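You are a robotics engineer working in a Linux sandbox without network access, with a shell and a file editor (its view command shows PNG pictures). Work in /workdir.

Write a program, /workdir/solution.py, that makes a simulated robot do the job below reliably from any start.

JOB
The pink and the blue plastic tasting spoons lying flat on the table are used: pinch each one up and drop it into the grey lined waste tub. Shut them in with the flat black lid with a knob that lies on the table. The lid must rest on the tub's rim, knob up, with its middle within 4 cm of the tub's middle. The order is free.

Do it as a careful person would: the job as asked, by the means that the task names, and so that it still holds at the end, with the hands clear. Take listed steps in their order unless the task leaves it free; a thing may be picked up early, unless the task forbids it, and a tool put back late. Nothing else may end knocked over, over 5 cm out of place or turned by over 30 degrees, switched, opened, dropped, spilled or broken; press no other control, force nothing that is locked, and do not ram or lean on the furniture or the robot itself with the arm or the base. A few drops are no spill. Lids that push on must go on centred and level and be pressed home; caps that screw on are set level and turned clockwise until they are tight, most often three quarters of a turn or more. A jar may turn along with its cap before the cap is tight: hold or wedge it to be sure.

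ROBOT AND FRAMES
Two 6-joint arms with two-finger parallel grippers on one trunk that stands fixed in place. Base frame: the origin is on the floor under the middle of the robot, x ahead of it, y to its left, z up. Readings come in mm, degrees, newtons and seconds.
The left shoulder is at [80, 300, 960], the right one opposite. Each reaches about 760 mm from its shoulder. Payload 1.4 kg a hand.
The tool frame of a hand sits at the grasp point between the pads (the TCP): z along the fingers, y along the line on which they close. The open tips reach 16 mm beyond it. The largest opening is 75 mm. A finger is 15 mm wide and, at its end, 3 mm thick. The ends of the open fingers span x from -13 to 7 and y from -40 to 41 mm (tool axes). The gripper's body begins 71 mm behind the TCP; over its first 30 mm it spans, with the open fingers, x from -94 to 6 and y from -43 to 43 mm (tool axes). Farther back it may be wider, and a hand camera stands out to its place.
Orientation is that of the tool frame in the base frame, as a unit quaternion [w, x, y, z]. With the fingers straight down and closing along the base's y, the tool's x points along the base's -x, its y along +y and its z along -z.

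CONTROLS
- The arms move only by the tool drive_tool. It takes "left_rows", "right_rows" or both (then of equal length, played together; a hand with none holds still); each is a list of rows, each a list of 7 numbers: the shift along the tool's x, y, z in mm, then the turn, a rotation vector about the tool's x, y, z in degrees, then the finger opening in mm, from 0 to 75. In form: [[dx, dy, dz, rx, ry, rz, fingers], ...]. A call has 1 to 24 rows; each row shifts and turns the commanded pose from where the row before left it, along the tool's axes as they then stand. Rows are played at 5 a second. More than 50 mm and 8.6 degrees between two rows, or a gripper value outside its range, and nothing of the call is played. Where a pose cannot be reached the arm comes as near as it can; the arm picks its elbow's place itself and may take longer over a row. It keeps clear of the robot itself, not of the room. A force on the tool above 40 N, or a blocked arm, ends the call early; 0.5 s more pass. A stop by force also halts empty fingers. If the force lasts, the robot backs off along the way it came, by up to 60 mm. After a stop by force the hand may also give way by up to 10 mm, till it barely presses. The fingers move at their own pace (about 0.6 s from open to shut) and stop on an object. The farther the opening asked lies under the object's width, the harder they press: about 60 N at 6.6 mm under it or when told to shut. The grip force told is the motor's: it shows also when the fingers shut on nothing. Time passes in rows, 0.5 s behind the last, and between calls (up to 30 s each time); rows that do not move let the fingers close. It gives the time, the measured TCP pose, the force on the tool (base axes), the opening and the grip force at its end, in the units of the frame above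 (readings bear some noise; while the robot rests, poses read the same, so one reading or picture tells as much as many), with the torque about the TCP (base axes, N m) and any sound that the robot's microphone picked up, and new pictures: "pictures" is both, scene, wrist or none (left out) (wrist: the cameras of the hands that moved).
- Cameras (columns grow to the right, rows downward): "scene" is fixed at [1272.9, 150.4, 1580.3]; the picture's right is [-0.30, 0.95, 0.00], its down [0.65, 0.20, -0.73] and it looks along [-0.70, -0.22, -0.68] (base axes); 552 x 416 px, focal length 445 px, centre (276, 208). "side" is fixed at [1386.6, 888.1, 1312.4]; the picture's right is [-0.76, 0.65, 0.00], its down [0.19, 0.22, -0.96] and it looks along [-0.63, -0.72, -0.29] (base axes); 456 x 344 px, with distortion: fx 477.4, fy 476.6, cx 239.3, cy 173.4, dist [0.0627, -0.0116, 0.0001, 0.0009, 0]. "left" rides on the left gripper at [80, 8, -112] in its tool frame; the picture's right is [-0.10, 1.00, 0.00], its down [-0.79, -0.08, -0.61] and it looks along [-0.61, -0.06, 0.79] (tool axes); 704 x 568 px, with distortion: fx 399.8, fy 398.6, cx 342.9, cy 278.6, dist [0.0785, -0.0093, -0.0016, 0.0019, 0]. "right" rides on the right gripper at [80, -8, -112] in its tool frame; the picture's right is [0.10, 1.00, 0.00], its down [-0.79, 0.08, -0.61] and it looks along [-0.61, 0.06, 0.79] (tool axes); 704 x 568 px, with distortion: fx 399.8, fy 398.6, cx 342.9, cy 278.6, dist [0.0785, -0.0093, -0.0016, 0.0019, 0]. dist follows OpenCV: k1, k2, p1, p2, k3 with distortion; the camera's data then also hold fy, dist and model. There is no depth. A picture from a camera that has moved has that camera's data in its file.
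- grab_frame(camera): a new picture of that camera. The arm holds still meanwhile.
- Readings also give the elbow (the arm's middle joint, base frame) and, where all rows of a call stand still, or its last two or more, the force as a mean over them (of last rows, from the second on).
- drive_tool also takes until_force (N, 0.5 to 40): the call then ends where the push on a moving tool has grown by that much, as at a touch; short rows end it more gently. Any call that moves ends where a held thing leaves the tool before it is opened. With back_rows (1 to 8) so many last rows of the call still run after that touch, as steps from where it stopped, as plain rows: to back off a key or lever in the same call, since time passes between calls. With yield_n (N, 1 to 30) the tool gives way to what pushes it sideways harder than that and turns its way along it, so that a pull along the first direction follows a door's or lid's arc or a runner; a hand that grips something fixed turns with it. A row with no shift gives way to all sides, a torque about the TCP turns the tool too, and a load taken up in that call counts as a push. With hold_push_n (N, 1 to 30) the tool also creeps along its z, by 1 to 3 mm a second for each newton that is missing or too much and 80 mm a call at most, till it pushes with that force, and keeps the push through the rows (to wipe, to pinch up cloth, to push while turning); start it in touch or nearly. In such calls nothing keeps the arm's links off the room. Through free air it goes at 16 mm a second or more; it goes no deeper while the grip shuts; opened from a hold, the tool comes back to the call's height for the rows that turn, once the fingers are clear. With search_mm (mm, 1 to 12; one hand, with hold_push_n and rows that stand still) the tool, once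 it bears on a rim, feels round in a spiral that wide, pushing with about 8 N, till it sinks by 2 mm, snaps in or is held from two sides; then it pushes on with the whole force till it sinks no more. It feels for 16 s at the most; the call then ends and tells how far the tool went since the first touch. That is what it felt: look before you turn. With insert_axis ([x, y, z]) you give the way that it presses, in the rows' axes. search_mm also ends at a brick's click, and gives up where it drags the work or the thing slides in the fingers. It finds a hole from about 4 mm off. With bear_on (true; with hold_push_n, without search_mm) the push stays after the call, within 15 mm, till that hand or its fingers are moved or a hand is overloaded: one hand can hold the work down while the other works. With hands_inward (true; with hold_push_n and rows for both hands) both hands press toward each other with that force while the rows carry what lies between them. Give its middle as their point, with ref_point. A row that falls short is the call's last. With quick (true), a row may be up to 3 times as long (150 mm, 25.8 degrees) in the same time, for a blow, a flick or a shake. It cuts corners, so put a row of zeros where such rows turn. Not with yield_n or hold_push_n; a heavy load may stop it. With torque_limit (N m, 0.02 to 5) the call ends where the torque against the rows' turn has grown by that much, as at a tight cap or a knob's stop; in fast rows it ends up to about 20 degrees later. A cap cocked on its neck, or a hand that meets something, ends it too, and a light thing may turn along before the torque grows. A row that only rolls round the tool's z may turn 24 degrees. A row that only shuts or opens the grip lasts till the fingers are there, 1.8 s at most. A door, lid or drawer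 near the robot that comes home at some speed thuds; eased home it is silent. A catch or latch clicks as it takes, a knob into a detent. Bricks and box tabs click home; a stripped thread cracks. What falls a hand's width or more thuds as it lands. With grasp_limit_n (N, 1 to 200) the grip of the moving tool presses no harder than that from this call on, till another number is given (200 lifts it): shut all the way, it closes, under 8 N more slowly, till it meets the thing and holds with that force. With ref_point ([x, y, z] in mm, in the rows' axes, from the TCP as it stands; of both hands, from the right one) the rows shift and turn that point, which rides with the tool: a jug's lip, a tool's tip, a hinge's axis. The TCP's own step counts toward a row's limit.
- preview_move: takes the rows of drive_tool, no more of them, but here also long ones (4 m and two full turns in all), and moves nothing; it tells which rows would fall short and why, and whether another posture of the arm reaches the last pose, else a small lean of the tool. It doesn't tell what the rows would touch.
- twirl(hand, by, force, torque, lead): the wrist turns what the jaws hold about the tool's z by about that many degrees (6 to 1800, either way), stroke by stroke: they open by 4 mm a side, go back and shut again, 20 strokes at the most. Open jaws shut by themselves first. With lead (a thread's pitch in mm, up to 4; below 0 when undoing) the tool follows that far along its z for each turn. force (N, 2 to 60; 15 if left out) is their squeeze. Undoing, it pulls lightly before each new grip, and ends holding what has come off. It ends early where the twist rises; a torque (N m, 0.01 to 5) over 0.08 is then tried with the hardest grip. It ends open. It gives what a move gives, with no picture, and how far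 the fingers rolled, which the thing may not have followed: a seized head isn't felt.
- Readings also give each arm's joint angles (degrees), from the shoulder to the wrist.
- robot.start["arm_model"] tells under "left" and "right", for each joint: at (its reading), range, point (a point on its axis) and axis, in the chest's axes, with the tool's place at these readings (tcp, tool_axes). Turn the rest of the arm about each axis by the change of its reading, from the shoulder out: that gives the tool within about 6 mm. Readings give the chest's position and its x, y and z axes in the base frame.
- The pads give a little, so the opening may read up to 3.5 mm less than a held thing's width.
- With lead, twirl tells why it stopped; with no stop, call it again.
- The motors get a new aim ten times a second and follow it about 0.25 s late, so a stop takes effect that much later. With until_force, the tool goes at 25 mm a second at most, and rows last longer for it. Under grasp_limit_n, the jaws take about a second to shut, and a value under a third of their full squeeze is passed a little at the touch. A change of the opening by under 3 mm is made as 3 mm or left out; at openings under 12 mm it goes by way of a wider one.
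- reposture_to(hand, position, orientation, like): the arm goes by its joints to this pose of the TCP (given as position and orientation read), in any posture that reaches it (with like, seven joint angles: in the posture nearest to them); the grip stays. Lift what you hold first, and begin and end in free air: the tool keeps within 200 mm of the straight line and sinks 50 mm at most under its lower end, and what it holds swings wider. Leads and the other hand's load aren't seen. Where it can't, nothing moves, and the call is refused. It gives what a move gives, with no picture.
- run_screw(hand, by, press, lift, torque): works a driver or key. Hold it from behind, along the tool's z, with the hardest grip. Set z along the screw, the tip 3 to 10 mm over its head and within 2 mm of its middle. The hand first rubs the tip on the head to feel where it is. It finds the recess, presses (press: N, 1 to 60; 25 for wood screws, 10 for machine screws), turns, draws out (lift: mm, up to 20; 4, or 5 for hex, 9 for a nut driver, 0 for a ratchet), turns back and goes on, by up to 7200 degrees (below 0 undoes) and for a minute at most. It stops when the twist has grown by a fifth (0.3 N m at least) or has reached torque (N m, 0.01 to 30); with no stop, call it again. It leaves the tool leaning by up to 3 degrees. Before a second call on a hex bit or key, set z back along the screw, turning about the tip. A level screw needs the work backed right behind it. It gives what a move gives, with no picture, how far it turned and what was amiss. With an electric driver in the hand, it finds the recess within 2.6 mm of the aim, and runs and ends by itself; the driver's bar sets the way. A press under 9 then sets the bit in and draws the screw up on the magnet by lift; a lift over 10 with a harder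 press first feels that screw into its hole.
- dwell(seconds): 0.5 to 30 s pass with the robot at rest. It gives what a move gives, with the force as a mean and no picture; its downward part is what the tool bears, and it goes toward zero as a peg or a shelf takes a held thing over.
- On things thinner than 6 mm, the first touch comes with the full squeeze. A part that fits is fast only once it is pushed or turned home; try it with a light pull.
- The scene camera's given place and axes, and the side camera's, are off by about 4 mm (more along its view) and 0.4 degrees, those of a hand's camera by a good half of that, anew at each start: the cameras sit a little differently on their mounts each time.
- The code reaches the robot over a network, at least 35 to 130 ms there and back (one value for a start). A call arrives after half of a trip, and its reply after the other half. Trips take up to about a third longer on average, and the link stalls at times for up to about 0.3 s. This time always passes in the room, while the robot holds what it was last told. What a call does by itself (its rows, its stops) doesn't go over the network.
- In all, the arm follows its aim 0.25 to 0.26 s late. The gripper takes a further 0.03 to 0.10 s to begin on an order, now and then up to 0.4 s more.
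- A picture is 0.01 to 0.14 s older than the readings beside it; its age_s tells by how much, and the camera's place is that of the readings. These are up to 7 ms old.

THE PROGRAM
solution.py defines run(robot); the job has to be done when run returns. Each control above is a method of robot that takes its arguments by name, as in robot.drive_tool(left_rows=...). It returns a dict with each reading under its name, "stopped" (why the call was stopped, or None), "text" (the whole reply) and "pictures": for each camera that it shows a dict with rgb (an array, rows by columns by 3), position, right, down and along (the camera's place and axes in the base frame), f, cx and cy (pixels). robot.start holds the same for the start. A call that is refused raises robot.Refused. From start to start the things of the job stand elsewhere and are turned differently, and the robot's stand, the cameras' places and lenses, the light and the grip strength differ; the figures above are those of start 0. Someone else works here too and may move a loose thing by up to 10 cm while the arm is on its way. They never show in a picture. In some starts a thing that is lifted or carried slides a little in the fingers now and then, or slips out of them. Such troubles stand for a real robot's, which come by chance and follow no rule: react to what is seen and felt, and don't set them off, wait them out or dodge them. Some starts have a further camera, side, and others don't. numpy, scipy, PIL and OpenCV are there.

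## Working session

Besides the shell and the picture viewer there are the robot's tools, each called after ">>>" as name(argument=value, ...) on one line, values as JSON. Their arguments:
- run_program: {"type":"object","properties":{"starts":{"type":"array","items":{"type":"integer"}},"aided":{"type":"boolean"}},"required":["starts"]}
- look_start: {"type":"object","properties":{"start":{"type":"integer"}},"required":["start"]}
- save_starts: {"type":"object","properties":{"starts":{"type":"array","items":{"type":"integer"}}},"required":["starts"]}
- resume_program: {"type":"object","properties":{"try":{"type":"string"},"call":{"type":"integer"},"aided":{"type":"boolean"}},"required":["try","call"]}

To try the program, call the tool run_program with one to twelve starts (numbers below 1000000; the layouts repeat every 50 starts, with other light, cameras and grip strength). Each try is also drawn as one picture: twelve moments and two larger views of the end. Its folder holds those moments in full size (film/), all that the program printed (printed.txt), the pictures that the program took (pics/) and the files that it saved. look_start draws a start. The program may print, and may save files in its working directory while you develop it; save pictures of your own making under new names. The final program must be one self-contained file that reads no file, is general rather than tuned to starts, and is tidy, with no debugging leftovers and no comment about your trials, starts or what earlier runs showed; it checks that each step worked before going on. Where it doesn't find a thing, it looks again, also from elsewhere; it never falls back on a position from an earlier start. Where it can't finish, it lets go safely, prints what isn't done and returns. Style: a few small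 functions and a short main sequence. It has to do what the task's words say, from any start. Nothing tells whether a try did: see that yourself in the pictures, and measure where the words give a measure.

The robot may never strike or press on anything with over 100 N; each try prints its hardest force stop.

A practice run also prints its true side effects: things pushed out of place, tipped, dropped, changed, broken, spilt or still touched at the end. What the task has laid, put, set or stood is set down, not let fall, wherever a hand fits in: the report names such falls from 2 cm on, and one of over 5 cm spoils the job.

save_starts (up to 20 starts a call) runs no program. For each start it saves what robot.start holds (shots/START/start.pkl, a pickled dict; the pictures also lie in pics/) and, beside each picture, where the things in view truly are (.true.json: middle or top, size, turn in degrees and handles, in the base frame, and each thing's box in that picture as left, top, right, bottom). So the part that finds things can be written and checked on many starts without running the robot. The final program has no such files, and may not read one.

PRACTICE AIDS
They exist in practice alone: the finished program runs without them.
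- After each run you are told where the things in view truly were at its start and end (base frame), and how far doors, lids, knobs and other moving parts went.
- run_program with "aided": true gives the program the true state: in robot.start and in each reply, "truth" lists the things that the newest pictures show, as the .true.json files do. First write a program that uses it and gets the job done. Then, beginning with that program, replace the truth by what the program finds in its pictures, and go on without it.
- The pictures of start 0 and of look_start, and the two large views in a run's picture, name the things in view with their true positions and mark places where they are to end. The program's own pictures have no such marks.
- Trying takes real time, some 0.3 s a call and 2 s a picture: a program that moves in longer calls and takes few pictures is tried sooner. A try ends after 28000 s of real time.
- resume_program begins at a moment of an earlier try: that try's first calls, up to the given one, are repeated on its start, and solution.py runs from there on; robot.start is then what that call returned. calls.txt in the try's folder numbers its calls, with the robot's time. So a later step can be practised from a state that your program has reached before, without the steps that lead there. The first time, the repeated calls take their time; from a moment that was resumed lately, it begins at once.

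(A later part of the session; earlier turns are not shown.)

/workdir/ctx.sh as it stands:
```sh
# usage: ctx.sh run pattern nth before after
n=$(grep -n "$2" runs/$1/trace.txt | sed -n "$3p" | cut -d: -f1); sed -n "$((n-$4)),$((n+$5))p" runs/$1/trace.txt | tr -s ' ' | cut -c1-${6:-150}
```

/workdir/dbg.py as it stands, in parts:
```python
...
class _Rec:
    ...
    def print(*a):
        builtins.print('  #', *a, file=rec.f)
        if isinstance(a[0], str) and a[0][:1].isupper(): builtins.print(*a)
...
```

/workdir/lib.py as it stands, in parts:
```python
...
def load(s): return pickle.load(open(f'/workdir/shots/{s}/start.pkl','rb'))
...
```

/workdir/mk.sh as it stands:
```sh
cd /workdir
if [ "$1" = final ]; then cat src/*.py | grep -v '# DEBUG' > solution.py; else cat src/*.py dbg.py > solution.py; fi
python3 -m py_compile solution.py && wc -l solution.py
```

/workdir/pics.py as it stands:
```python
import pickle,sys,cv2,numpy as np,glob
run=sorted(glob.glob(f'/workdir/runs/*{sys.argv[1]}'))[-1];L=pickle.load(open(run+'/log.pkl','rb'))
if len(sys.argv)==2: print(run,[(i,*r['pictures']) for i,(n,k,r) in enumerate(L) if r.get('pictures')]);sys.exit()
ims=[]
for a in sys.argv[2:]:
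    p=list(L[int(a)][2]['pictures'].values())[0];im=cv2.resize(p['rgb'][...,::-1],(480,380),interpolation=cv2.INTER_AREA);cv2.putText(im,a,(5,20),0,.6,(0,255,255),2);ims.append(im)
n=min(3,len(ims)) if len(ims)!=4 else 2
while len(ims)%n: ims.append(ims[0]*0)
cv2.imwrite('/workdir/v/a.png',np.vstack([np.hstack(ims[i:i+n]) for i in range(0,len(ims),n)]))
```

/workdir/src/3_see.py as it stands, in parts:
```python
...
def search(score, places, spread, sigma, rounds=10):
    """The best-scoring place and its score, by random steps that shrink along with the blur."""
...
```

View /workdir/runs/021_start112/film.png

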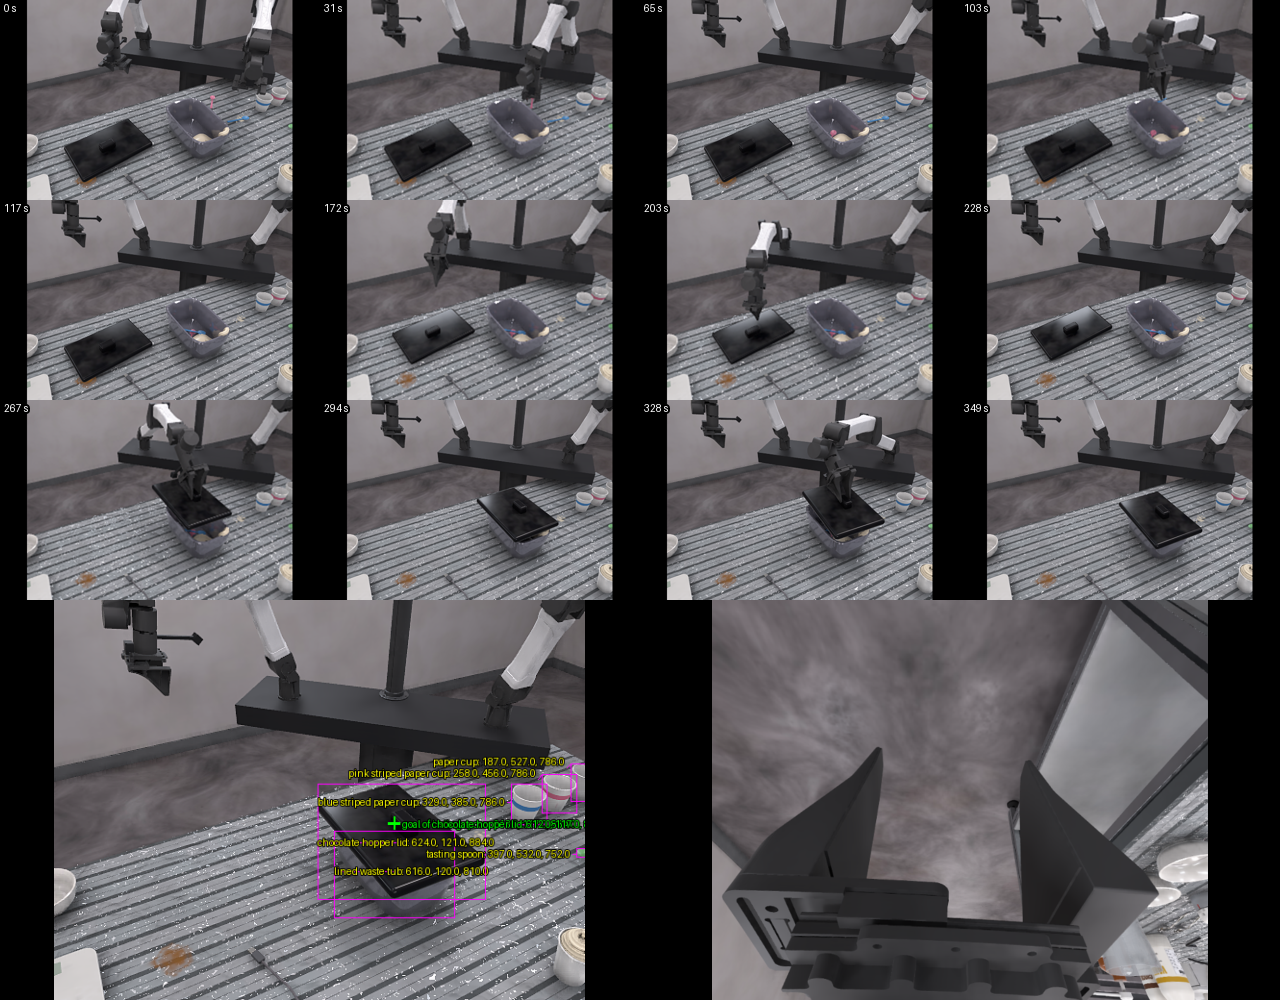

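```bash
cd /workdir && cat > t50.py <<'E'
import pickle,sys,numpy as np
np.set_printoptions(precision=1,suppress=True,linewidth=200)
L=pickle.load(open('runs/021_start112/log.pkl','rb'))
for i in list(range(108,118))+list(range(178,192))+list(range(200,235)):
    n,k,r=L[i]
    if n!='drive_tool': continue
    h='left' if 'left_rows' in k else 'right'
    print(i,h[0],np.array(r[h+'_joint angles']),np.array(r[h+'_ft_force']),(r['stopped'] or '')[:0] , 'STOP' if r['stopped'] else '')
print(L[213][2]['text'][:900]); print(L[110][2]['text'][:500])
E
python3 t50.py; grep -c 'stopped in' runs/*/trace.txt | grep -v ':0'
```

```text
108 r [ 9.4 51.8  0.  82.2  6.  90.2  0.5] [5.1 1.4 4.7]  
109 r [ 9.2 50.7  0.  84.5  4.4 90.2  0.4] [6.9 1.5 6.7]  
110 r [ 9.3 48.6  0.  88.   2.  90.2  0.4] [0.5 0.3 0.3]  STOP
111 r [ 9.2 48.6  0.  88.2  2.6 90.1  0.4] [1.4 1.7 1.2]  
112 r [ 9.2 47.9  0.  90.4 -0.3 90.1  0.3] [5.  1.4 2. ]  
113 r [ 9.1 48.   0.  90.4 -0.3 89.9  0.3] [0.4 1.4 4.2]  
114 r [ 9.3 45.6  0.  90.  -8.7 90.   0.5] [-1.5 -0.3 -1.9]  
115 r [ 9.3 44.9  0.  89.6 -8.3 90.   0.5] [ 0.6 -0.6 -2.9]  
116 r [ 9.3 35.8  0.  94.7 -5.4 90.   0.5] [ 7.5  1.6 -1.9]  
117 r [ 9.3 30.5  0.  86.3  9.5 90.   0.5] [ 0.9 -0.5 -2.7]  
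178 r [35.2 59.4  0.  38.4 32.8 85.3 -3.8] [-3.6 -2.6 -2.4]  
179 r [35.9 59.4  0.  38.3 33.  83.4 -4.4] [ 9.2  5.5 -1.7]  
180 r [36.1 59.4  0.  37.5 33.1 83.4 -4.4] [12.7  9.  -1.1]  
182 r [36.9 65.3  0.  26.4 36.3 83.1 -4.3] [-7.6 -6.2 -3.1]  
183 r [36.9 67.1  0.  25.  36.9 83.  -4.4] [ 1.9  1.7 -1. ]  
184 r [36.9 66.9  0.  29.2 33.1 83.1 -4.2] [ 1.7  1.8 -1. ]  
185 r [37.  66.6  0.  33.2 27.6 83.1 -4.2] [ 7.3  5.3 -0.2]  
186 r [36.9 66.6  0.  33.9 26.3 83.  -4.2] [-2.8 -2.5 -1.2]  
187 r [37.  66.2  0.  35.4 24.5 83.  -4.2] [13.  10.1  0.6]  
188 r [36.9 65.9  0.  36.2 23.9 83.  -4.1] [7.1 4.8 1.5]  
189 r [37.  65.1  0.  38.2 22.2 83.1 -4. ] [11.6  8.2  2.6]  
190 r [37.  65.   0.  38.8 21.4 83.  -3.8] [6.6 5.4 3.5]  
191 r [36.9 65.1  0.  38.6 21.5 82.9 -3.5] [-1.8 -1.2 -0.1]  
200 l [ 32.8  55.1   0.   34.1  75.3 139.4  70.7] [-10.2  10.2  -3.4]  
201 l [ 33.2  58.5   0.   25.9  75.8 140.6  71.4] [-9.1  8.7 -4.5]  
202 l [ 33.2  59.4   0.   25.1  75.5 140.7  71.3] [-7.1  9.5 -5. ]  
203 l [ 33.1  57.6   0.   29.6  78.6 140.7  70.3] [-8.1 10.5 -5.3]  
206 l [ 33.4  59.9   0.   31.3  78.6 141.2  73. ] [-0.3  1.4  0.5]  
207 l [ 33.4  64.4   0.   21.9  74.  141.5  73.3] [-7.6  7.  -2.4]  
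211 l [ 33.7  63.5   0.   31.9  72.9 141.6  73.9] [-4.1  4.6 -0.9]  
212 l [ 33.7  62.3   0.   30.5  72.5 141.5  73.7] [-10.7   9.4  -2. ]  
213 l [ 31.8  67.1   0.   27.3  67.2 144.4  70.7] [10.1 -7.9 -0.5]  STOP
214 l [ 31.5  66.9   0.   27.3  69.1 141.6  70.4] [ 4.3 -4.3 -1.1]  STOP
215 l [ 31.4  66.6   0.   26.5  67.4 141.3  69.9] [ 8.7 -7.5  1.2]  
216 l [ 31.3  66.6   0.   26.5  67.6 142.8  70. ] [10.8 -7.5 -0.1]  STOP
218 l [ 31.3  65.2   0.   27.7  67.  142.6  70. ] [ 5.9 -5.3  1. ]  
219 l [ 31.4  64.6   0.   26.9  68.2 142.   70. ] [-6.1  4.2 -4. ]  
220 l [ 31.2  59.6   0.   33.3  71.9 140.1  69.7] [ 12.  -10.2   0.8]  
221 l [ 31.3  55.3   0.   36.1  68.4 140.2  69.6] [ 6.  -5.2  0.7]  
222 l [ 27.5  56.    0.   36.4  60.2 138.2  57.3] [ 6.1 -5.7  1.2]  
224 l [ 27.8  61.5   0.   31.3  63.8 138.5  61.6] [-6.9  4.  -4.8]  
225 l [ 27.6  64.7   0.   27.5  63.4 139.8  62.4] [-20.4  12.4  -4.5]  
226 l [ 27.6  65.6   0.   26.9  64.3 139.8  62.4] [-13.7   9.6  -2.5]  STOP
227 l [ 27.7  63.4   0.   31.2  59.9 139.9  62.3] [10.  -6.9  5. ]  
228 l [ 27.7  62.1   0.   34.1  58.3 139.9  62.4] [ 6.8 -4.3  5.9]  
229 l [ 27.7  61.6   0.   35.4  57.2 140.   62.3] [ 5.1 -4.4  4.3]  
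230 l [ 27.7  60.9   0.   36.9  55.8 140.1  62.3] [-3.7  1.3  3.6]  
231 l [ 27.7  62.1   0.   36.6  55.9 140.3  62.6] [-7.3  4.7 -0.9]  
232 l [ 27.7  62.6   0.   34.7  57.7 140.3  62.5] [-12.7   7.7  -2.3]  
233 l [ 30.   59.8   0.   34.3  65.3 140.4  66.1] [ 9.2 -6.6  0.4]  
234 l [ 30.4  57.    0.   36.2  64.5 141.2  66.1] [ 6.  -3.2 -0.1]  
time: 315.8
left_position: [596.9, 97.7, 905.2]
left_orientation: [0.442, -0.361, 0.803, 0.171]
left_ft_force: [10.1, -7.9, -0.5]
left_torque: [0.07, -0.03, 0.04]
left_gripper_width: 74.9
left_grasp_force: 0.1
left_joint angles: [31.8, 67.1, 0.0, 27.3, 67.2, 144.4, 70.7]
left_elbow: [284.0, 160.9, 1062.9]
right_position: [309.8, -558.4, 960.2]
right_orientation: [0.08, 0.389, 0.917, -0.033]
right_ft_force: [0.5, 0.2, 0.9]
right_torque: [0.06, 0.0, 0.0]
right_gripper_width: 75.0
right_grasp_force: 0.1
right_joint angles: [-46.0, 19.8, 0.0, 84.9, 65.4, 89.9, 0.0]
right_elbow: [135.9, -379.2, 1207.9]
left joints allow a turn about the tool's z of: [0.0, -40.0]
chest position: [-0.0, -0.2, 959.9]
chest axes: [[1.0, 0.0, 0.0], [0.0, 1.0, 0.0], [0.0, 0.0, 1.0]]
stops so far: 2, the hardest at 40 N
stopped in row 7 (left hand): the force on the tool passed its limit at 40 N (the readings are fr
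time: 159.3
left_position: [315.1, 557.6, 952.2]
left_orientation: [0.073, -0.388, 0.918, 0.035]
left_ft_force: [0.2, -1.3, 0.0]
left_torque: [0.02, -0.01, 0.03]
left_gripper_width: 39.9
left_grasp_force: 0.2
left_joint angles: [-45.1, 21.1, 0.0, 85.0, 64.7, 90.6, 0.7]
left_elbow: [141.0, 381.1, 1206.0]
right_position: [609.0, -210.6, 788.9]
right_orientation: [0.353, -0.072, 0.932, 0.029]
right_ft_force: [0.5, 0.3, 0.3]
right_torque: [0.02, -0.08, -0.01]
right_gripper_width: 0.0
right_grasp_for
runs/006_start4/trace.txt:4
runs/008_start10/trace.txt:3
runs/009_start0/trace.txt:1
runs/009_start10/trace.txt:2
runs/010_start2/trace.txt:1
runs/010_start6/trace.txt:1
runs/011_start2/trace.txt:1
runs/014_start15/trace.txt:1
runs/014_start17/trace.txt:1
runs/015_start17/trace.txt:5
runs/015_start3/trace.txt:3
runs/015_start57/trace.txt:3
runs/017_start67/trace.txt:1
runs/019_start25/trace.txt:1
runs/019_start54/trace.txt:1
runs/019_start55/trace.txt:1
runs/019_start61/trace.txt:1
runs/019_start62/trace.txt:2
runs/020_start8/trace.txt:1
runs/021_start103/trace.txt:1
runs/021_start109/trace.txt:1
runs/021_start112/trace.txt:6
runs/021_start75/trace.txt:1
```

```bash
cd /workdir; for r in runs/019_* runs/020_* runs/021_*; do grep -H -B2 -A1 'stopped in' $r/trace.txt | sed 's#runs/##; s#/trace.txt##' | tr -s ' ' | cut -c1-185; done | grep -v 021_start112
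```

```text
019_start25-63 t=103 l n=3 [546. 247.2 768.2 34.2 -1. 3.9] w=7.3 g=8 F=[-4.1, 0.0, -0.5] 
019_start25-64 t=104 l n=3 [544.3 247.2 771.8 34.2 -0.7 3.4] w=7.3 g=8 F=[-1.6, -0.5, -0.6] 
019_start25:65 t=106 l n=8 [542.1 246.6 820.1 34.3 -0.2 2.9] w=0.0 g=42 F=[-1.6, 0.6, -2.5] ['stopped in row 8 (left hand): the held thing left the tool; the commanded pose is now the m
019_start25- # Trouble: the blue spoon is not in the left hand
019_start54-29 t=49 l n=3 [193.3 166.9 775.3 19.1 1.2 -19.9] w=7.2 g=10 F=[1.7, 1.1, -4.4] 
019_start54-30 t=51 l n=8 [201.1 169.8 824.9 19. 1.6 -19.8] w=7.2 g=9 F=[-2.3, -1.1, -1.3] 
019_start54:31 t=54 l n=7 [192.6 174.6 959.3 18.7 1.7 -19.9] w=0.0 g=46 F=[0.3, 0.0, -1.6] ['stopped in row 7 (left hand): the held thing left the tool; the commanded pose is now the me
019_start54- # Trouble: the pink spoon is not in the left hand
019_start55-60 t=92 l n=3 [497.4 228.9 767.8 76. -0.8 -10.7] w=19.4 g=0 F=[-1.7, 1.5, 5.6] 
019_start55-61 t=93 l n=3 [497.5 228.9 767.9 76. -0.7 -10.8] w=15.6 g=1 F=[-0.8, 1.0, 5.7] 
019_start55:62 t=95 l n=3 [497. 227.3 769. 76. -0.7 -11.2] w=6.8 g=38 F=[-0.2, 0.0, 0.0] ['stopped in row 3 (left hand): the held thing left the tool; the commanded pose is now the meas
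019_start55-63 t=97 l n=3 [497.1 227.5 768.9 76. -0.7 -11.2] w=6.4 g=53 F=[-0.3, -0.1, 0.3] 
019_start61-72 t=122 l n=3 [530.8 289.3 762.3 -48.2 -3.9 21.3] w=18.7 g=1 F=[-0.9, 1.3, 6.5] 
019_start61-73 t=124 l n=3 [530.9 289.7 762.3 -48.2 -4.1 21.3] w=15.1 g=2 F=[-3.2, 1.0, 5.6] 
019_start61:74 t=126 l n=3 [532. 289.7 762.8 -48.1 -3.8 21.6] w=7.7 g=1 F=[0.3, 0.3, 0.5] ['stopped in row 3 (left hand): the held thing left the tool; the commanded pose is now the mea
019_start61-75 t=127 l n=3 [532.1 289.9 762.7 -48.1 -3.8 21.6] w=6.5 g=52 F=[-3.2, 1.3, -0.3] 
019_start62-103 t=164 r n=4 [ 686.1 -202.7 785.7 10.2 0.6 41.1] w=0.0 g=42 F=[12.0, 2.6, 3.0] 
019_start62-104 t=166 r n=4 [ 679.7 -204. 785. 10. 0.5 41.5] w=0.0 g=42 F=[9.4, 3.1, 3.7] 
019_start62:105 t=167 r n=4 [ 677.2 -204.1 789.4 10.1 0.6 43. ] w=0.0 g=42 F=[1.3, 1.2, -0.6] ['stopped in row 4 (right hand): the arm was blocked (hand on something outside); the comma
019_start62-106 t=169 r n=5 [ 672. -205.1 787. 10. 0.5 41.4] w=0.0 g=42 F=[-3.5, 0.0, 1.4] 
--
019_start62-112 t=177 r n=4 [ 654. -216.6 784.2 9.9 0.7 41.2] w=0.0 g=42 F=[7.5, 3.3, 5.0] 
019_start62-113 t=179 r n=4 [ 648.6 -218.6 783.5 9.7 0.3 41.6] w=0.0 g=43 F=[7.6, 1.7, 4.1] 
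019_start62:114 t=181 r n=4 [ 650.1 -217.4 789. 9.8 0.1 43.6] w=0.0 g=42 F=[0.3, -0.1, 0.4] ['stopped in row 4 (right hand): the arm was blocked (hand on something outside); the command
019_start62-115 t=182 r n=5 [ 645.1 -218.8 786.3 9.8 0.3 41. ] w=0.0 g=42 F=[-5.7, -0.7, 2.1] 
020_start8-111 t=176 l n=3 [391.7 345.6 765.7 5.4 0.3 6.2] w=19.5 g=0 F=[1.1, -0.4, 5.8] 
020_start8-112 t=177 l n=3 [391.7 346.5 765.7 5.3 0.5 6.2] w=15.5 g=0 F=[-1.1, 0.2, 4.7] 
020_start8:113 t=179 l n=3 [391. 348.6 766.4 5.6 0.7 6.1] w=7.5 g=3 F=[4.8, 0.7, 1.2] ['stopped in row 2 (left hand): the held thing left the tool; the commanded pose is now the measure
020_start8-114 t=180 l n=3 [390.8 348.1 766.2 5.6 0.7 6. ] w=14.5 g=0 F=[-2.0, 0.0, 3.1] 
021_start103-41 t=64 l n=3 [423.8 300.1 764.8 -43.1 0.3 3.9] w=19.2 g=0 F=[-0.6, -0.6, 5.7] 
021_start103-42 t=65 l n=3 [423. 299.9 764.8 -43.1 0.1 3.9] w=15.5 g=2 F=[-2.4, 0.1, 5.9] 
021_start103:43 t=68 l n=3 [422. 298.9 765.8 -43.1 -0.2 3.9] w=7.6 g=3 F=[1.0, -0.5, 0.1] ['stopped in row 3 (left hand): the held thing left the tool; the commanded pose is now the mea
021_start103-44 t=69 l n=3 [422.8 299.5 765.5 -43.1 -0.1 4. ] w=15.4 g=0 F=[-1.8, 0.0, 0.8] 
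021_start109-74 t=114 l n=3 [523. 171.1 765.6 11.3 0.1 1.7] w=19.6 g=2 F=[5.8, -1.2, 5.4] 
021_start109-75 t=115 l n=3 [523.3 171.3 765.7 11.3 0. 1.8] w=14.8 g=1 F=[4.5, -1.2, 5.6] 
021_start109:76 t=117 l n=3 [523.3 172. 766.8 11.3 0. 1.8] w=7.6 g=7 F=[0.2, 0.2, 0.6] ['stopped in row 2 (left hand): the held thing left the tool; the commanded pose is now the measur
021_start109-77 t=118 l n=3 [523.7 171.8 766.6 11.2 -0.1 2.1] w=14.5 g=0 F=[1.5, -0.8, 0.1] 
--
--
--
021_start75-64 t=100 l n=3 [545.7 248.1 771.4 34.1 -1.5 4.4] w=6.5 g=56 F=[-3.6, 0.1, -0.8] 
021_start75-65 t=103 l n=8 [540.2 247.7 813.8 34.1 -0.9 3.4] w=6.5 g=58 F=[-0.2, -0.1, -2.0] 
021_start75:66 t=105 l n=9 [484.2 252.1 895.4 34.2 -1.7 4.6] w=0.0 g=44 F=[-0.5, -0.2, 0.0] ['stopped in row 5 (left hand): the held thing left the tool; the commanded pose is now the m
021_start75- # Trouble: the blue spoon is not in the left hand
```

```bash
cd /workdir && python3 pics.py 021_start112 199 210 217 237
```

```text
(no output)
```

View /workdir/v/a.png

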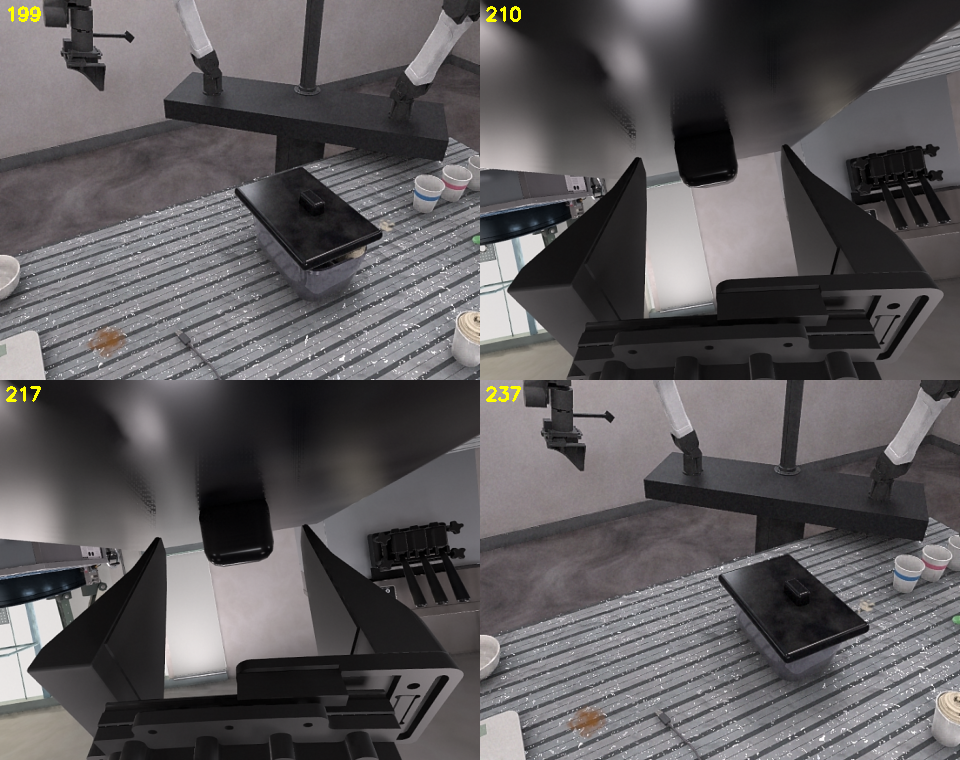

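```bash
cd /workdir && cat > t51.py <<'E'
import glob,re,numpy as np,sys
np.set_printoptions(precision=0,suppress=True,linewidth=200)
def vec(s): return np.array([float(x) for x in re.findall(r'-?\d+\.?\d*',s)])
rows=[]
for run in sorted(sum([glob.glob(f'runs/{p}_*') for p in sys.argv[1:]],[])):
    lines=open(run+'/trace.txt').read().split('\n')
    tub=lid=None;held=None;tubs=[];pose=None;lids=[];rel=None
    for l in lines:
        for m in re.finditer(r'TRUE (.{5}) \[(.*?)\] (\S+) (\S+);',l):
            if 'tub' in m[1]: tub=vec(m[2])[:2]-5*np.array([np.cos(np.radians(float(m[3]))),np.sin(np.radians(float(m[3])))])
            if 'lid' in m[1]: lid=vec(m[2]);tilt=m[4]
        m=re.search(r'n=\d+ \[(.*?)\] w=(\S+)',l)
        if m:
            pose=vec(m[1])
            if held is not None and rel is None and float(m[2])>70: rel=pose
        if l.startswith('  # tub'): tubs.append(vec(l))
        if l.startswith('  # lid'): lids.append(vec(l))
        if l.startswith('  # held') and held is None: held=lids[-1];heldtrue=lid;hp=pose;corr=vec(l);nl=len(lids);htilt=tilt
        if rel is not None and len(lids)==nl+2:
            r=np.r_[lid[:2]-tub, tubs[0][:2]-tub, lids[-1][:2]-lid[:2], held[:2]-heldtrue[:2], held[:2]+corr[:2]-heldtrue[:2], held[2]+24-heldtrue[2], (lid[:2]-heldtrue[:2])-(rel[:2]-hp[:2]), (rel[:2]-hp[:2])-(tubs[0][:2]-held[:2]-corr[:2]/2)]
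            print(run[5:].ljust(13),*[str(r[i:j]).ljust(12) for i,j in ((0,2),(2,4),(4,6),(6,8),(8,11),(11,13),(13,15))],htilt,tilt,int(rel[3]),int(rel[5]));rows.append(r);break
print('final-goal | tubest | ontub est | held est | expected-true xyz | lid slide | hand miss')
np.set_printoptions(precision=1);print(np.mean(rows,0));print(np.std(rows,0))
E
python3 t51.py 018 019 021
```

```text
018_start18   [7. 0.]      [ 19. -13.]  [  4. -13.]  [ 16. -16.]  [  9. -22.  12.] [ -4. -12.]  [5. 5.]      3 3 0 12
018_start2    [ 5. -3.]    [-1.  1.]    [-8.  3.]    [-2.  2.]    [ 3. -7.  9.] [ -2. -16.]  [ 8. 10.]    1 3 1 22
018_start20   [3. 4.]      [3. 3.]      [-7. -9.]    [ 1. -1.]    [11.  3.  8.] [-2. -2.]    [8. 4.]      2 3 46 48
018_start23   [4. 4.]      [-2. -1.]    [-5.  2.]    [-3. -6.]    [-8.  5. 11.] [-2.  1.]    [2. 3.]      3 3 44 33
018_start24   [-3.  5.]    [-7.  6.]    [-10.  10.]  [-16.   2.]  [-12.   3.   6.] [-6.  3.]    [-4. -3.]    3 3 42 56
018_start28   [-2. 27.]    [8. 1.]      [ 9. -1.]    [ 39. -32.]  [ 2.  3. 13.] [-4.  5.]    [14.  7.]    3 3 43 54
018_start29   [ 3. 11.]    [10.  6.]    [ 7. 10.]    [9. 4.]      [14. 20.  3.] [-8.  8.]    [11.  8.]    2 3 45 32
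018_start4    [13. 14.]    [ 6. -5.]    [-5. -9.]    [ 3. -6.]    [ -2. -10.   5.] [-1.  1.]    [ 8. 10.]    1 3 42 47
019_start126  [10.  6.]    [-9.  4.]    [-12.   6.]  [-13.   6.]  [-10.   7.   6.] [1. 2.]      [7. 7.]      2 3 1 47
019_start25   [11.  4.]    [ 2. -5.]    [ 2. -1.]    [-3. -4.]    [-1.  1.  1.] [-0.  1.]    [7. 6.]      2 3 43 53
019_start54   [11. 10.]    [15. 25.]    [ 3. 13.]    [10. 24.]    [10. 29.  5.] [-3.  2.]    [8. 9.]      2 3 43 51
019_start55   [-3. 27.]    [-5.  0.]    [-5. -5.]    [ 5. -9.]    [-5. -1.  5.] [-11.  10.]  [12. 11.]    3 3 42 40
019_start56   [4. 6.]      [-2.  9.]    [-4. 11.]    [-6. 13.]    [ 1. 11.  1.] [-1.  1.]    [4. 7.]      2 3 46 38
019_start58   [-4.  3.]    [-5.  5.]    [-8.  0.]    [10. 11.]    [-2.  9. 24.] [4. 8.]      [1. 0.]      3 3 45 39
019_start61   [15.  5.]    [3. 8.]      [-2.  0.]    [-3.  6.]    [ 2. 24.  4.] [0. 2.]      [11. 10.]    2 3 44 40
019_start62   [-0. -8.]    [1. 2.]      [-5. 11.]    [-8. 10.]    [-5.  8.  3.] [-0.  2.]    [-8. -4.]    1 3 40 56
019_start64   [9. 4.]      [5. 3.]      [-5. -2.]    [9. 2.]      [ 1.  6. 13.] [ 2. -1.]    [6. 5.]      1 3 47 50
019_start67   [12.  2.]    [-2. -5.]    [-2. -5.]    [-1. -1.]    [-12.  -2.   3.] [-2.  2.]    [9. 4.]      1 3 -31 52
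019_start75   [11.  9.]    [2. 2.]      [3. 1.]      [-2. -6.]    [-2.  5. 22.] [6. 8.]      [ 1. -1.]    2 3 40 50
019_start78   [13.  6.]    [7. 2.]      [ 7. -1.]    [3. 3.]      [ 5.  9. 11.] [2. 1.]      [8. 8.]      4 3 46 53
021_start103  [15. 15.]    [ 7. -4.]    [-4. -5.]    [ 2. -3.]    [-3.  7.  5.] [ 1. 15.]    [7. 5.]      5 3 0 37
021_start109  [12. 15.]    [3. 2.]      [-7. -0.]    [-1. -2.]    [-12.   1.   1.] [-7.  5.]    [9. 6.]      4 3 44 37
021_start112  [-16. -11.]  [ 4. -0.]    [-8. -7.]    [11. -8.]    [-4. 10.  6.] [0. 2.]      [-17. -11.]  2 3 44 55
021_start119  [14.  8.]    [-2.  7.]    [-8. 13.]    [-11.  10.]  [-6.  9.  3.] [-1.  2.]    [8. 8.]      1 3 45 46
021_start122  [12. 12.]    [3. 5.]      [-2.  6.]    [-3.  2.]    [-1.  5.  7.] [0. 2.]      [7. 9.]      2 3 46 41
021_start129  [-4. 17.]    [ 3. 13.]    [ 5. 11.]    [4. 9.]      [ 6. 15.  1.] [-12.  10.]  [9. 5.]      2 3 49 27
021_start25   [13.  6.]    [ 2. -5.]    [ 3. -2.]    [-12. -15.]  [-0.  4. 16.] [7. 7.]      [-3. -2.]    1 3 42 50
021_start75   [13.  9.]    [2. 2.]      [3. 1.]      [-2. -1.]    [-3.  1. -1.] [0. 1.]      [8. 6.]      3 3 41 53
final-goal | tubest | ontub est | held est | expected-true xyz | lid slide | hand miss
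[ 6.   7.   2.4  2.4 -2.1  1.4  1.2 -0.1 -0.8  5.6  7.3 -1.5  2.5  5.2  4.8]
[ 7.6  8.3  6.1  6.8  5.6  7.1 10.6 10.4  6.7  9.7  6.   4.2  6.   6.4  5. ]
```

```bash
cd /workdir && for r in 021_start119 021_start109 021_start103; do sh ctx.sh $r '# held' 1 5 12 110; echo; done
```

```text
116 t=186 r n=21 [449. -11.9 929.8 42.9 -0.7 42.3] w=31.8 g=56 F=[4.1, 3.0, -1.1] 
117 t=187 r n=3 [441.3 -8.8 940.7 44.2 0.5 42.8] w=31.8 g=56 F=[-1.1, -1.5, -4.2] 
118 grab_frame scene TRUE r lid [439.0, 10.0, 925.0] 133.0 1;
 # lid [428.1 20. 904. 131.8 0. 0. ] 0.46 [13.2 8.1]
 # tub [436.2 17.2 750. 43.9 0. 0. ] 0.33 [0.32]
 # held [ 5.4 -1.2 0. 2.3 0. 0. ]
119 t=189 r n=3 [445.5 -4.6 943. 45.1 0.8 44.6] w=31.8 g=56 F=[-2.4, -1.0, -1.1] 
120 t=190 r n=3 [444.7 -6.6 932.7 45.4 0.9 44. ] w=31.8 g=56 F=[1.4, 1.5, -0.8] 
121 t=192 r n=5 [446.7 -6.8 912.6 45.3 0.8 43.9] w=31.8 g=56 F=[0.0, -0.1, -0.2] 
122 t=193 r n=5 [448.5 -5.4 902.8 45.3 0.8 44.4] w=31.8 g=56 F=[-0.1, 0.3, 0.9] 
123 t=195 r n=4 [449.9 -4.2 901.3 45.3 0.6 45. ] w=31.8 g=56 F=[-0.4, -0.3, 1.2] 
124 t=196 r n=4 [451.8 -2.6 899.7 45.3 0.6 45.8] w=31.8 g=57 F=[-0.5, 1.5, 1.1] 
125 t=197 r n=4 [453.3 -1.2 898.5 45.5 0.6 46.2] w=31.8 g=56 F=[-0.5, -0.6, 1.5] 
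126 t=199 r n=4 [453.4 -0.4 897.6 45.5 0.8 46.6] w=31.8 g=56 F=[0.3, -0.8, 3.9] 
127 t=200 r n=4 [454. -0.2 897.3 45.6 0.8 46.9] w=31.4 g=56 F=[-1.5, -1.2, 6.5] 
128 t=203 r n=3 [454. 0. 898. 45.6 0.8 46.8] w=74.7 g=0 F=[-0.9, 0.4, 0.2] 
129 t=204 r n=3 [455.8 0.4 896.3 45.6 0.6 47.4] w=74.7 g=0 F=[-3.4, -1.8, -0.2] 
130 t=205 r n=3 [454.5 -0.9 897. 45.6 0.7 46.5] w=74.7 g=0 F=[-2.9, -2.1, -2.1] 

158 t=242 r n=24 [566.6 -56.2 949.9 39.3 -2. 34.9] w=31.6 g=51 F=[-1.8, -2.6, -3.1] 
159 t=243 r n=3 [563.8 -47.4 947.8 40.7 -1. 35. ] w=31.6 g=51 F=[-2.4, -0.9, -2.0] 
160 grab_frame scene TRUE r lid [567.0, -24.0, 937.0] 132.0 4;
 # lid [565.7 -26.4 914.1 126.7 0. 0. ] 0.4 [12.6 9.2]
 # tub [556.9 -22.5 750. 44.9 0. 0. ] 0.38 [0.35]
 # held [-10.8 3.3 0. 6.3 0. 0. ]
161 t=244 r n=4 [557.7 -44.3 923.8 43.4 0.3 34.3] w=31.6 g=51 F=[3.3, 0.5, -0.6] 
162 t=246 r n=5 [558.7 -44.4 910.1 43.6 -0.1 34.7] w=31.6 g=51 F=[1.1, 0.8, -0.5] 
163 t=248 r n=5 [559.6 -44.2 900.9 43.7 -0.3 35. ] w=31.6 g=50 F=[1.9, 1.0, 0.9] 
164 t=249 r n=4 [561.8 -42.4 898.7 43.8 -0.4 35.9] w=31.6 g=51 F=[0.9, 0.8, 0.7] 
165 t=250 r n=4 [561.9 -41. 898. 44.1 -0.1 36.2] w=31.6 g=51 F=[3.0, 1.9, 1.8] 
166 t=252 r n=4 [562. -40.4 897.1 44.2 0.1 36.5] w=31.6 g=51 F=[3.3, 2.6, 3.0] 
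167 t=253 r n=4 [562.1 -38.9 895.8 44.4 0.6 37. ] w=31.6 g=51 F=[3.0, 0.5, 4.4] 
168 t=254 r n=3 [566.7 -39.6 893. 44.2 -0.4 37.9] w=75.0 g=0 F=[-2.9, -1.4, 1.4] 
169 t=256 r n=3 [566. -40.1 894.8 44.2 -0.3 37.6] w=75.0 g=0 F=[-10.3, -4.9, -2.3] 
170 t=257 r n=3 [565.6 -39.9 898.7 44.2 -0.3 37.3] w=75.0 g=0 F=[-4.6, -2.4, -2.3] 
171 t=259 r n=7 [550.5 -50.9 933.1 44.2 -0. 36.2] w=75.0 g=0 F=[1.6, 0.3, -1.2] 
172 t=260 r n=3 [550. -51.4 959.7 44.2 -0.1 36.1] w=75.0 g=0 F=[-0.4, 0.7, -2.1] 

118 t=179 r n=21 [448.8 72.8 960.5 0.1 0.8 35.7] w=31.6 g=50 F=[-6.1, -8.6, -5.1] 
119 t=181 r n=3 [448.2 74.4 951.4 -0.7 0.6 34.9] w=31.6 g=50 F=[0.4, 2.2, -1.1] 
120 grab_frame scene TRUE r lid [446.0, 49.0, 929.0] -90.0 5;
 # lid [447.5 45.7 910.4 -91.8 0. 0. ] 0.53 [7.8 5.2]
 # tub [444.7 50.8 750. 5.5 0. 0. ] 0.14 [0.13]
 # held [-4.3 10.4 0. 2. 0. 0. ]
121 t=182 r n=4 [447.2 78.9 932.7 -0.4 0.6 34.5] w=31.6 g=50 F=[6.2, 8.1, 1.5] 
122 t=184 r n=5 [448.6 83. 913.4 0.1 0.9 35.2] w=31.6 g=50 F=[3.6, 4.1, -0.6] 
123 t=186 r n=5 [450.9 85.6 910.7 0.2 2. 36. ] w=31.6 g=50 F=[4.3, 5.8, 1.4] 
124 t=187 r n=4 [450.8 85.7 910.1 0.1 2.2 36.1] w=31.6 g=50 F=[1.1, 2.5, 3.0] 
125 t=188 r n=4 [451.4 86.7 909.6 0.3 2.4 36.4] w=31.6 g=50 F=[1.4, 2.3, 5.2] 
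126 t=190 r n=3 [453.1 85. 908.7 0.2 2. 37. ] w=74.9 g=0 F=[4.4, 4.3, 3.6] 
127 t=191 r n=3 [452.3 83.6 911.1 0.3 1.7 36.7] w=75.0 g=0 F=[-1.0, -0.9, -0.5] 
128 t=192 r n=3 [451.2 82.9 915.2 0.2 1.5 36.4] w=75.0 g=0 F=[-2.6, -4.2, -2.5] 
129 t=194 r n=7 [433.7 82.4 949.1 0.8 0.6 35.2] w=75.0 g=0 F=[0.7, -0.8, -2.1] 
130 t=200 r n=24 [ 308.1 -557.7 958.7 -46.3 0.8 9.9] w=75.0 g=0 F=[6.1, -4.9, 2.5] 
131 grab_frame scene TRUE r lid [452.0, 75.0, 884.0] -90.0 3;
 # tub [424.5 91.5 750. -0.6 0. 0. ] 0.26 [0.17]
```

```bash
cd /workdir && cp -r src src_v3 && cat ed.py && sh mk.sh final && awk 'length>120 {print FILENAME": "FNR": "length": "$0}' src/*.py | grep -v DEBUG; python3 -m pyflakes solution.py 2>&1 | head; python3 - <<'E'
import ast,collections
t=ast.parse(open('/workdir/solution.py').read())
c=collections.Counter()
for n in ast.walk(t):
    if isinstance(n,ast.Name) and isinstance(n.ctx,ast.Load): c[n.id]+=1
    if isinstance(n,ast.Attribute) and isinstance(n.ctx,ast.Load): c[n.attr]+=1
for n in ast.walk(t):
    if isinstance(n,(ast.FunctionDef,ast.ClassDef)) and not c[n.name]: print('unused',n.name)
    if isinstance(n,ast.Name) and isinstance(n.ctx,ast.Store) and not c[n.id]: print('unused',n.id)
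    if isinstance(n,ast.FunctionDef):
        used={m.id for m in ast.walk(n) if isinstance(m,ast.Name) and isinstance(m.ctx,ast.Load)}
        for a in n.args.args:
            if a.arg not in used: print('unused arg',n.name,a.arg)
        for m in ast.walk(n):
            if isinstance(m,ast.Name) and isinstance(m.ctx,ast.Store) and m.id not in used and m.id!='_': print('unused local',n.name,m.id)
E
```

```text
def sub(f,a,b):
    s=open(f).read();assert s.count(a)==1,(f,a,s.count(a));open(f,'w').write(s.replace(a,b))
def between(f,a,b,new):
    s=open(f).read();i=s.index(a);j=s.index(b,i) if b else len(s);open(f,'w').write(s[:i]+new+s[j:])
H,A,S,P,T=[f'/workdir/src/{n}.py' for n in ('1_head','2_arm','3_see','4_plan','5_steps')]
897 solution.py
src/1_head.py: 129: 124:     grid([-8, -44, -80], [-32, 0, 32], [-72], [18]), grid([-8], [-28, 28], [-40], [15]), grid([-3], [-23, 23], [-15], [9])])
src/1_head.py: 134: 125:     return (abs(own(placed(ring(130, 84, 0, 4.6, 64), tub), lids * [1, 1, 1, 1, 0, 0])) - SLAB.max(0))[..., :2].max(2).min(1)
src/3_see.py: 71: 121:                 self.ignore(np.vstack([end + grid(*[[-45, 45]] * 3) for end in (joint, arm.reply[arm.name + "_elbow"])]))
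src/3_see.py: 143: 126:     middle, plain = grid([-12, 0, 12], [-25, 0, 25], [20, 45]), np.vstack([ring(55, 80, 18, 4, 16), ring(75, 118, 18, 6, 24)])
src/3_see.py: 146: 137:         fit = view.edge_fit(view.slopes(dark, sigma), placed(SLAB, places), 6, lambda fall: np.tanh(np.maximum(1.5 * fall, -0.6 * fall)))
src/3_see.py: 227: 130:     return [ndimage.binary_fill_holes(patch & (strength > 0.55 * np.median(strength[patch & (strength > 1)]))) for patch in found]
src/4_plan.py: 47: 124:     """A grip on the handle, unlike those that missed. The tips ride over it if they bank, or if they lean and are askew."""
src/4_plan.py: 65: 124:     x, y, z, yaw, lean = grid(range(-50, 51, 25), [-15, 0, 15], range(85, 146, 15), range(-150, 151, 10), range(0, 61, 6)).T
src/4_plan.py: 77: 121:     costs = approach_cost(arm, gripping(lid, grips), obstacles(tub), LID_STOPS) + (lean / 40) ** 4 + 3 * (yaw % 180 == 0)
src/4_plan.py: 94: 121:     return cheapest(10 * lack(np.min([gap(lids, tub) for lids in way], 0), 55) + apart(shifts, 0 * lid) / 100, shifts)[1]
src/4_plan.py: 104: 122:     by_knob = (abs(np.c_[x, y] - KNOB_MIDDLE[:2]) < [45, 60]).all(1) | (apart(tips, arm.base) > apart(lid, arm.base) - 40)
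src/4_plan.py: 105: 132:     base = np.where(by_knob, np.inf, approach_cost(arm, presses, things, LID_STOPS) + (lean / 35) ** 2 + (np.hypot(x, y) / 90) ** 2)
src/4_plan.py: 110: 127:             costs = base + 20 * lack(own(tips + shift[:3], edge)[:, 0], 50) + 30 * lack(clearance(presses + shift, things), 40)
python3.13: No module named pyflakes
unused run
unused __init__
unused __init__
unused __init__
unused _
unused _
unused _
unused _
unused _
unused _
unused _
```

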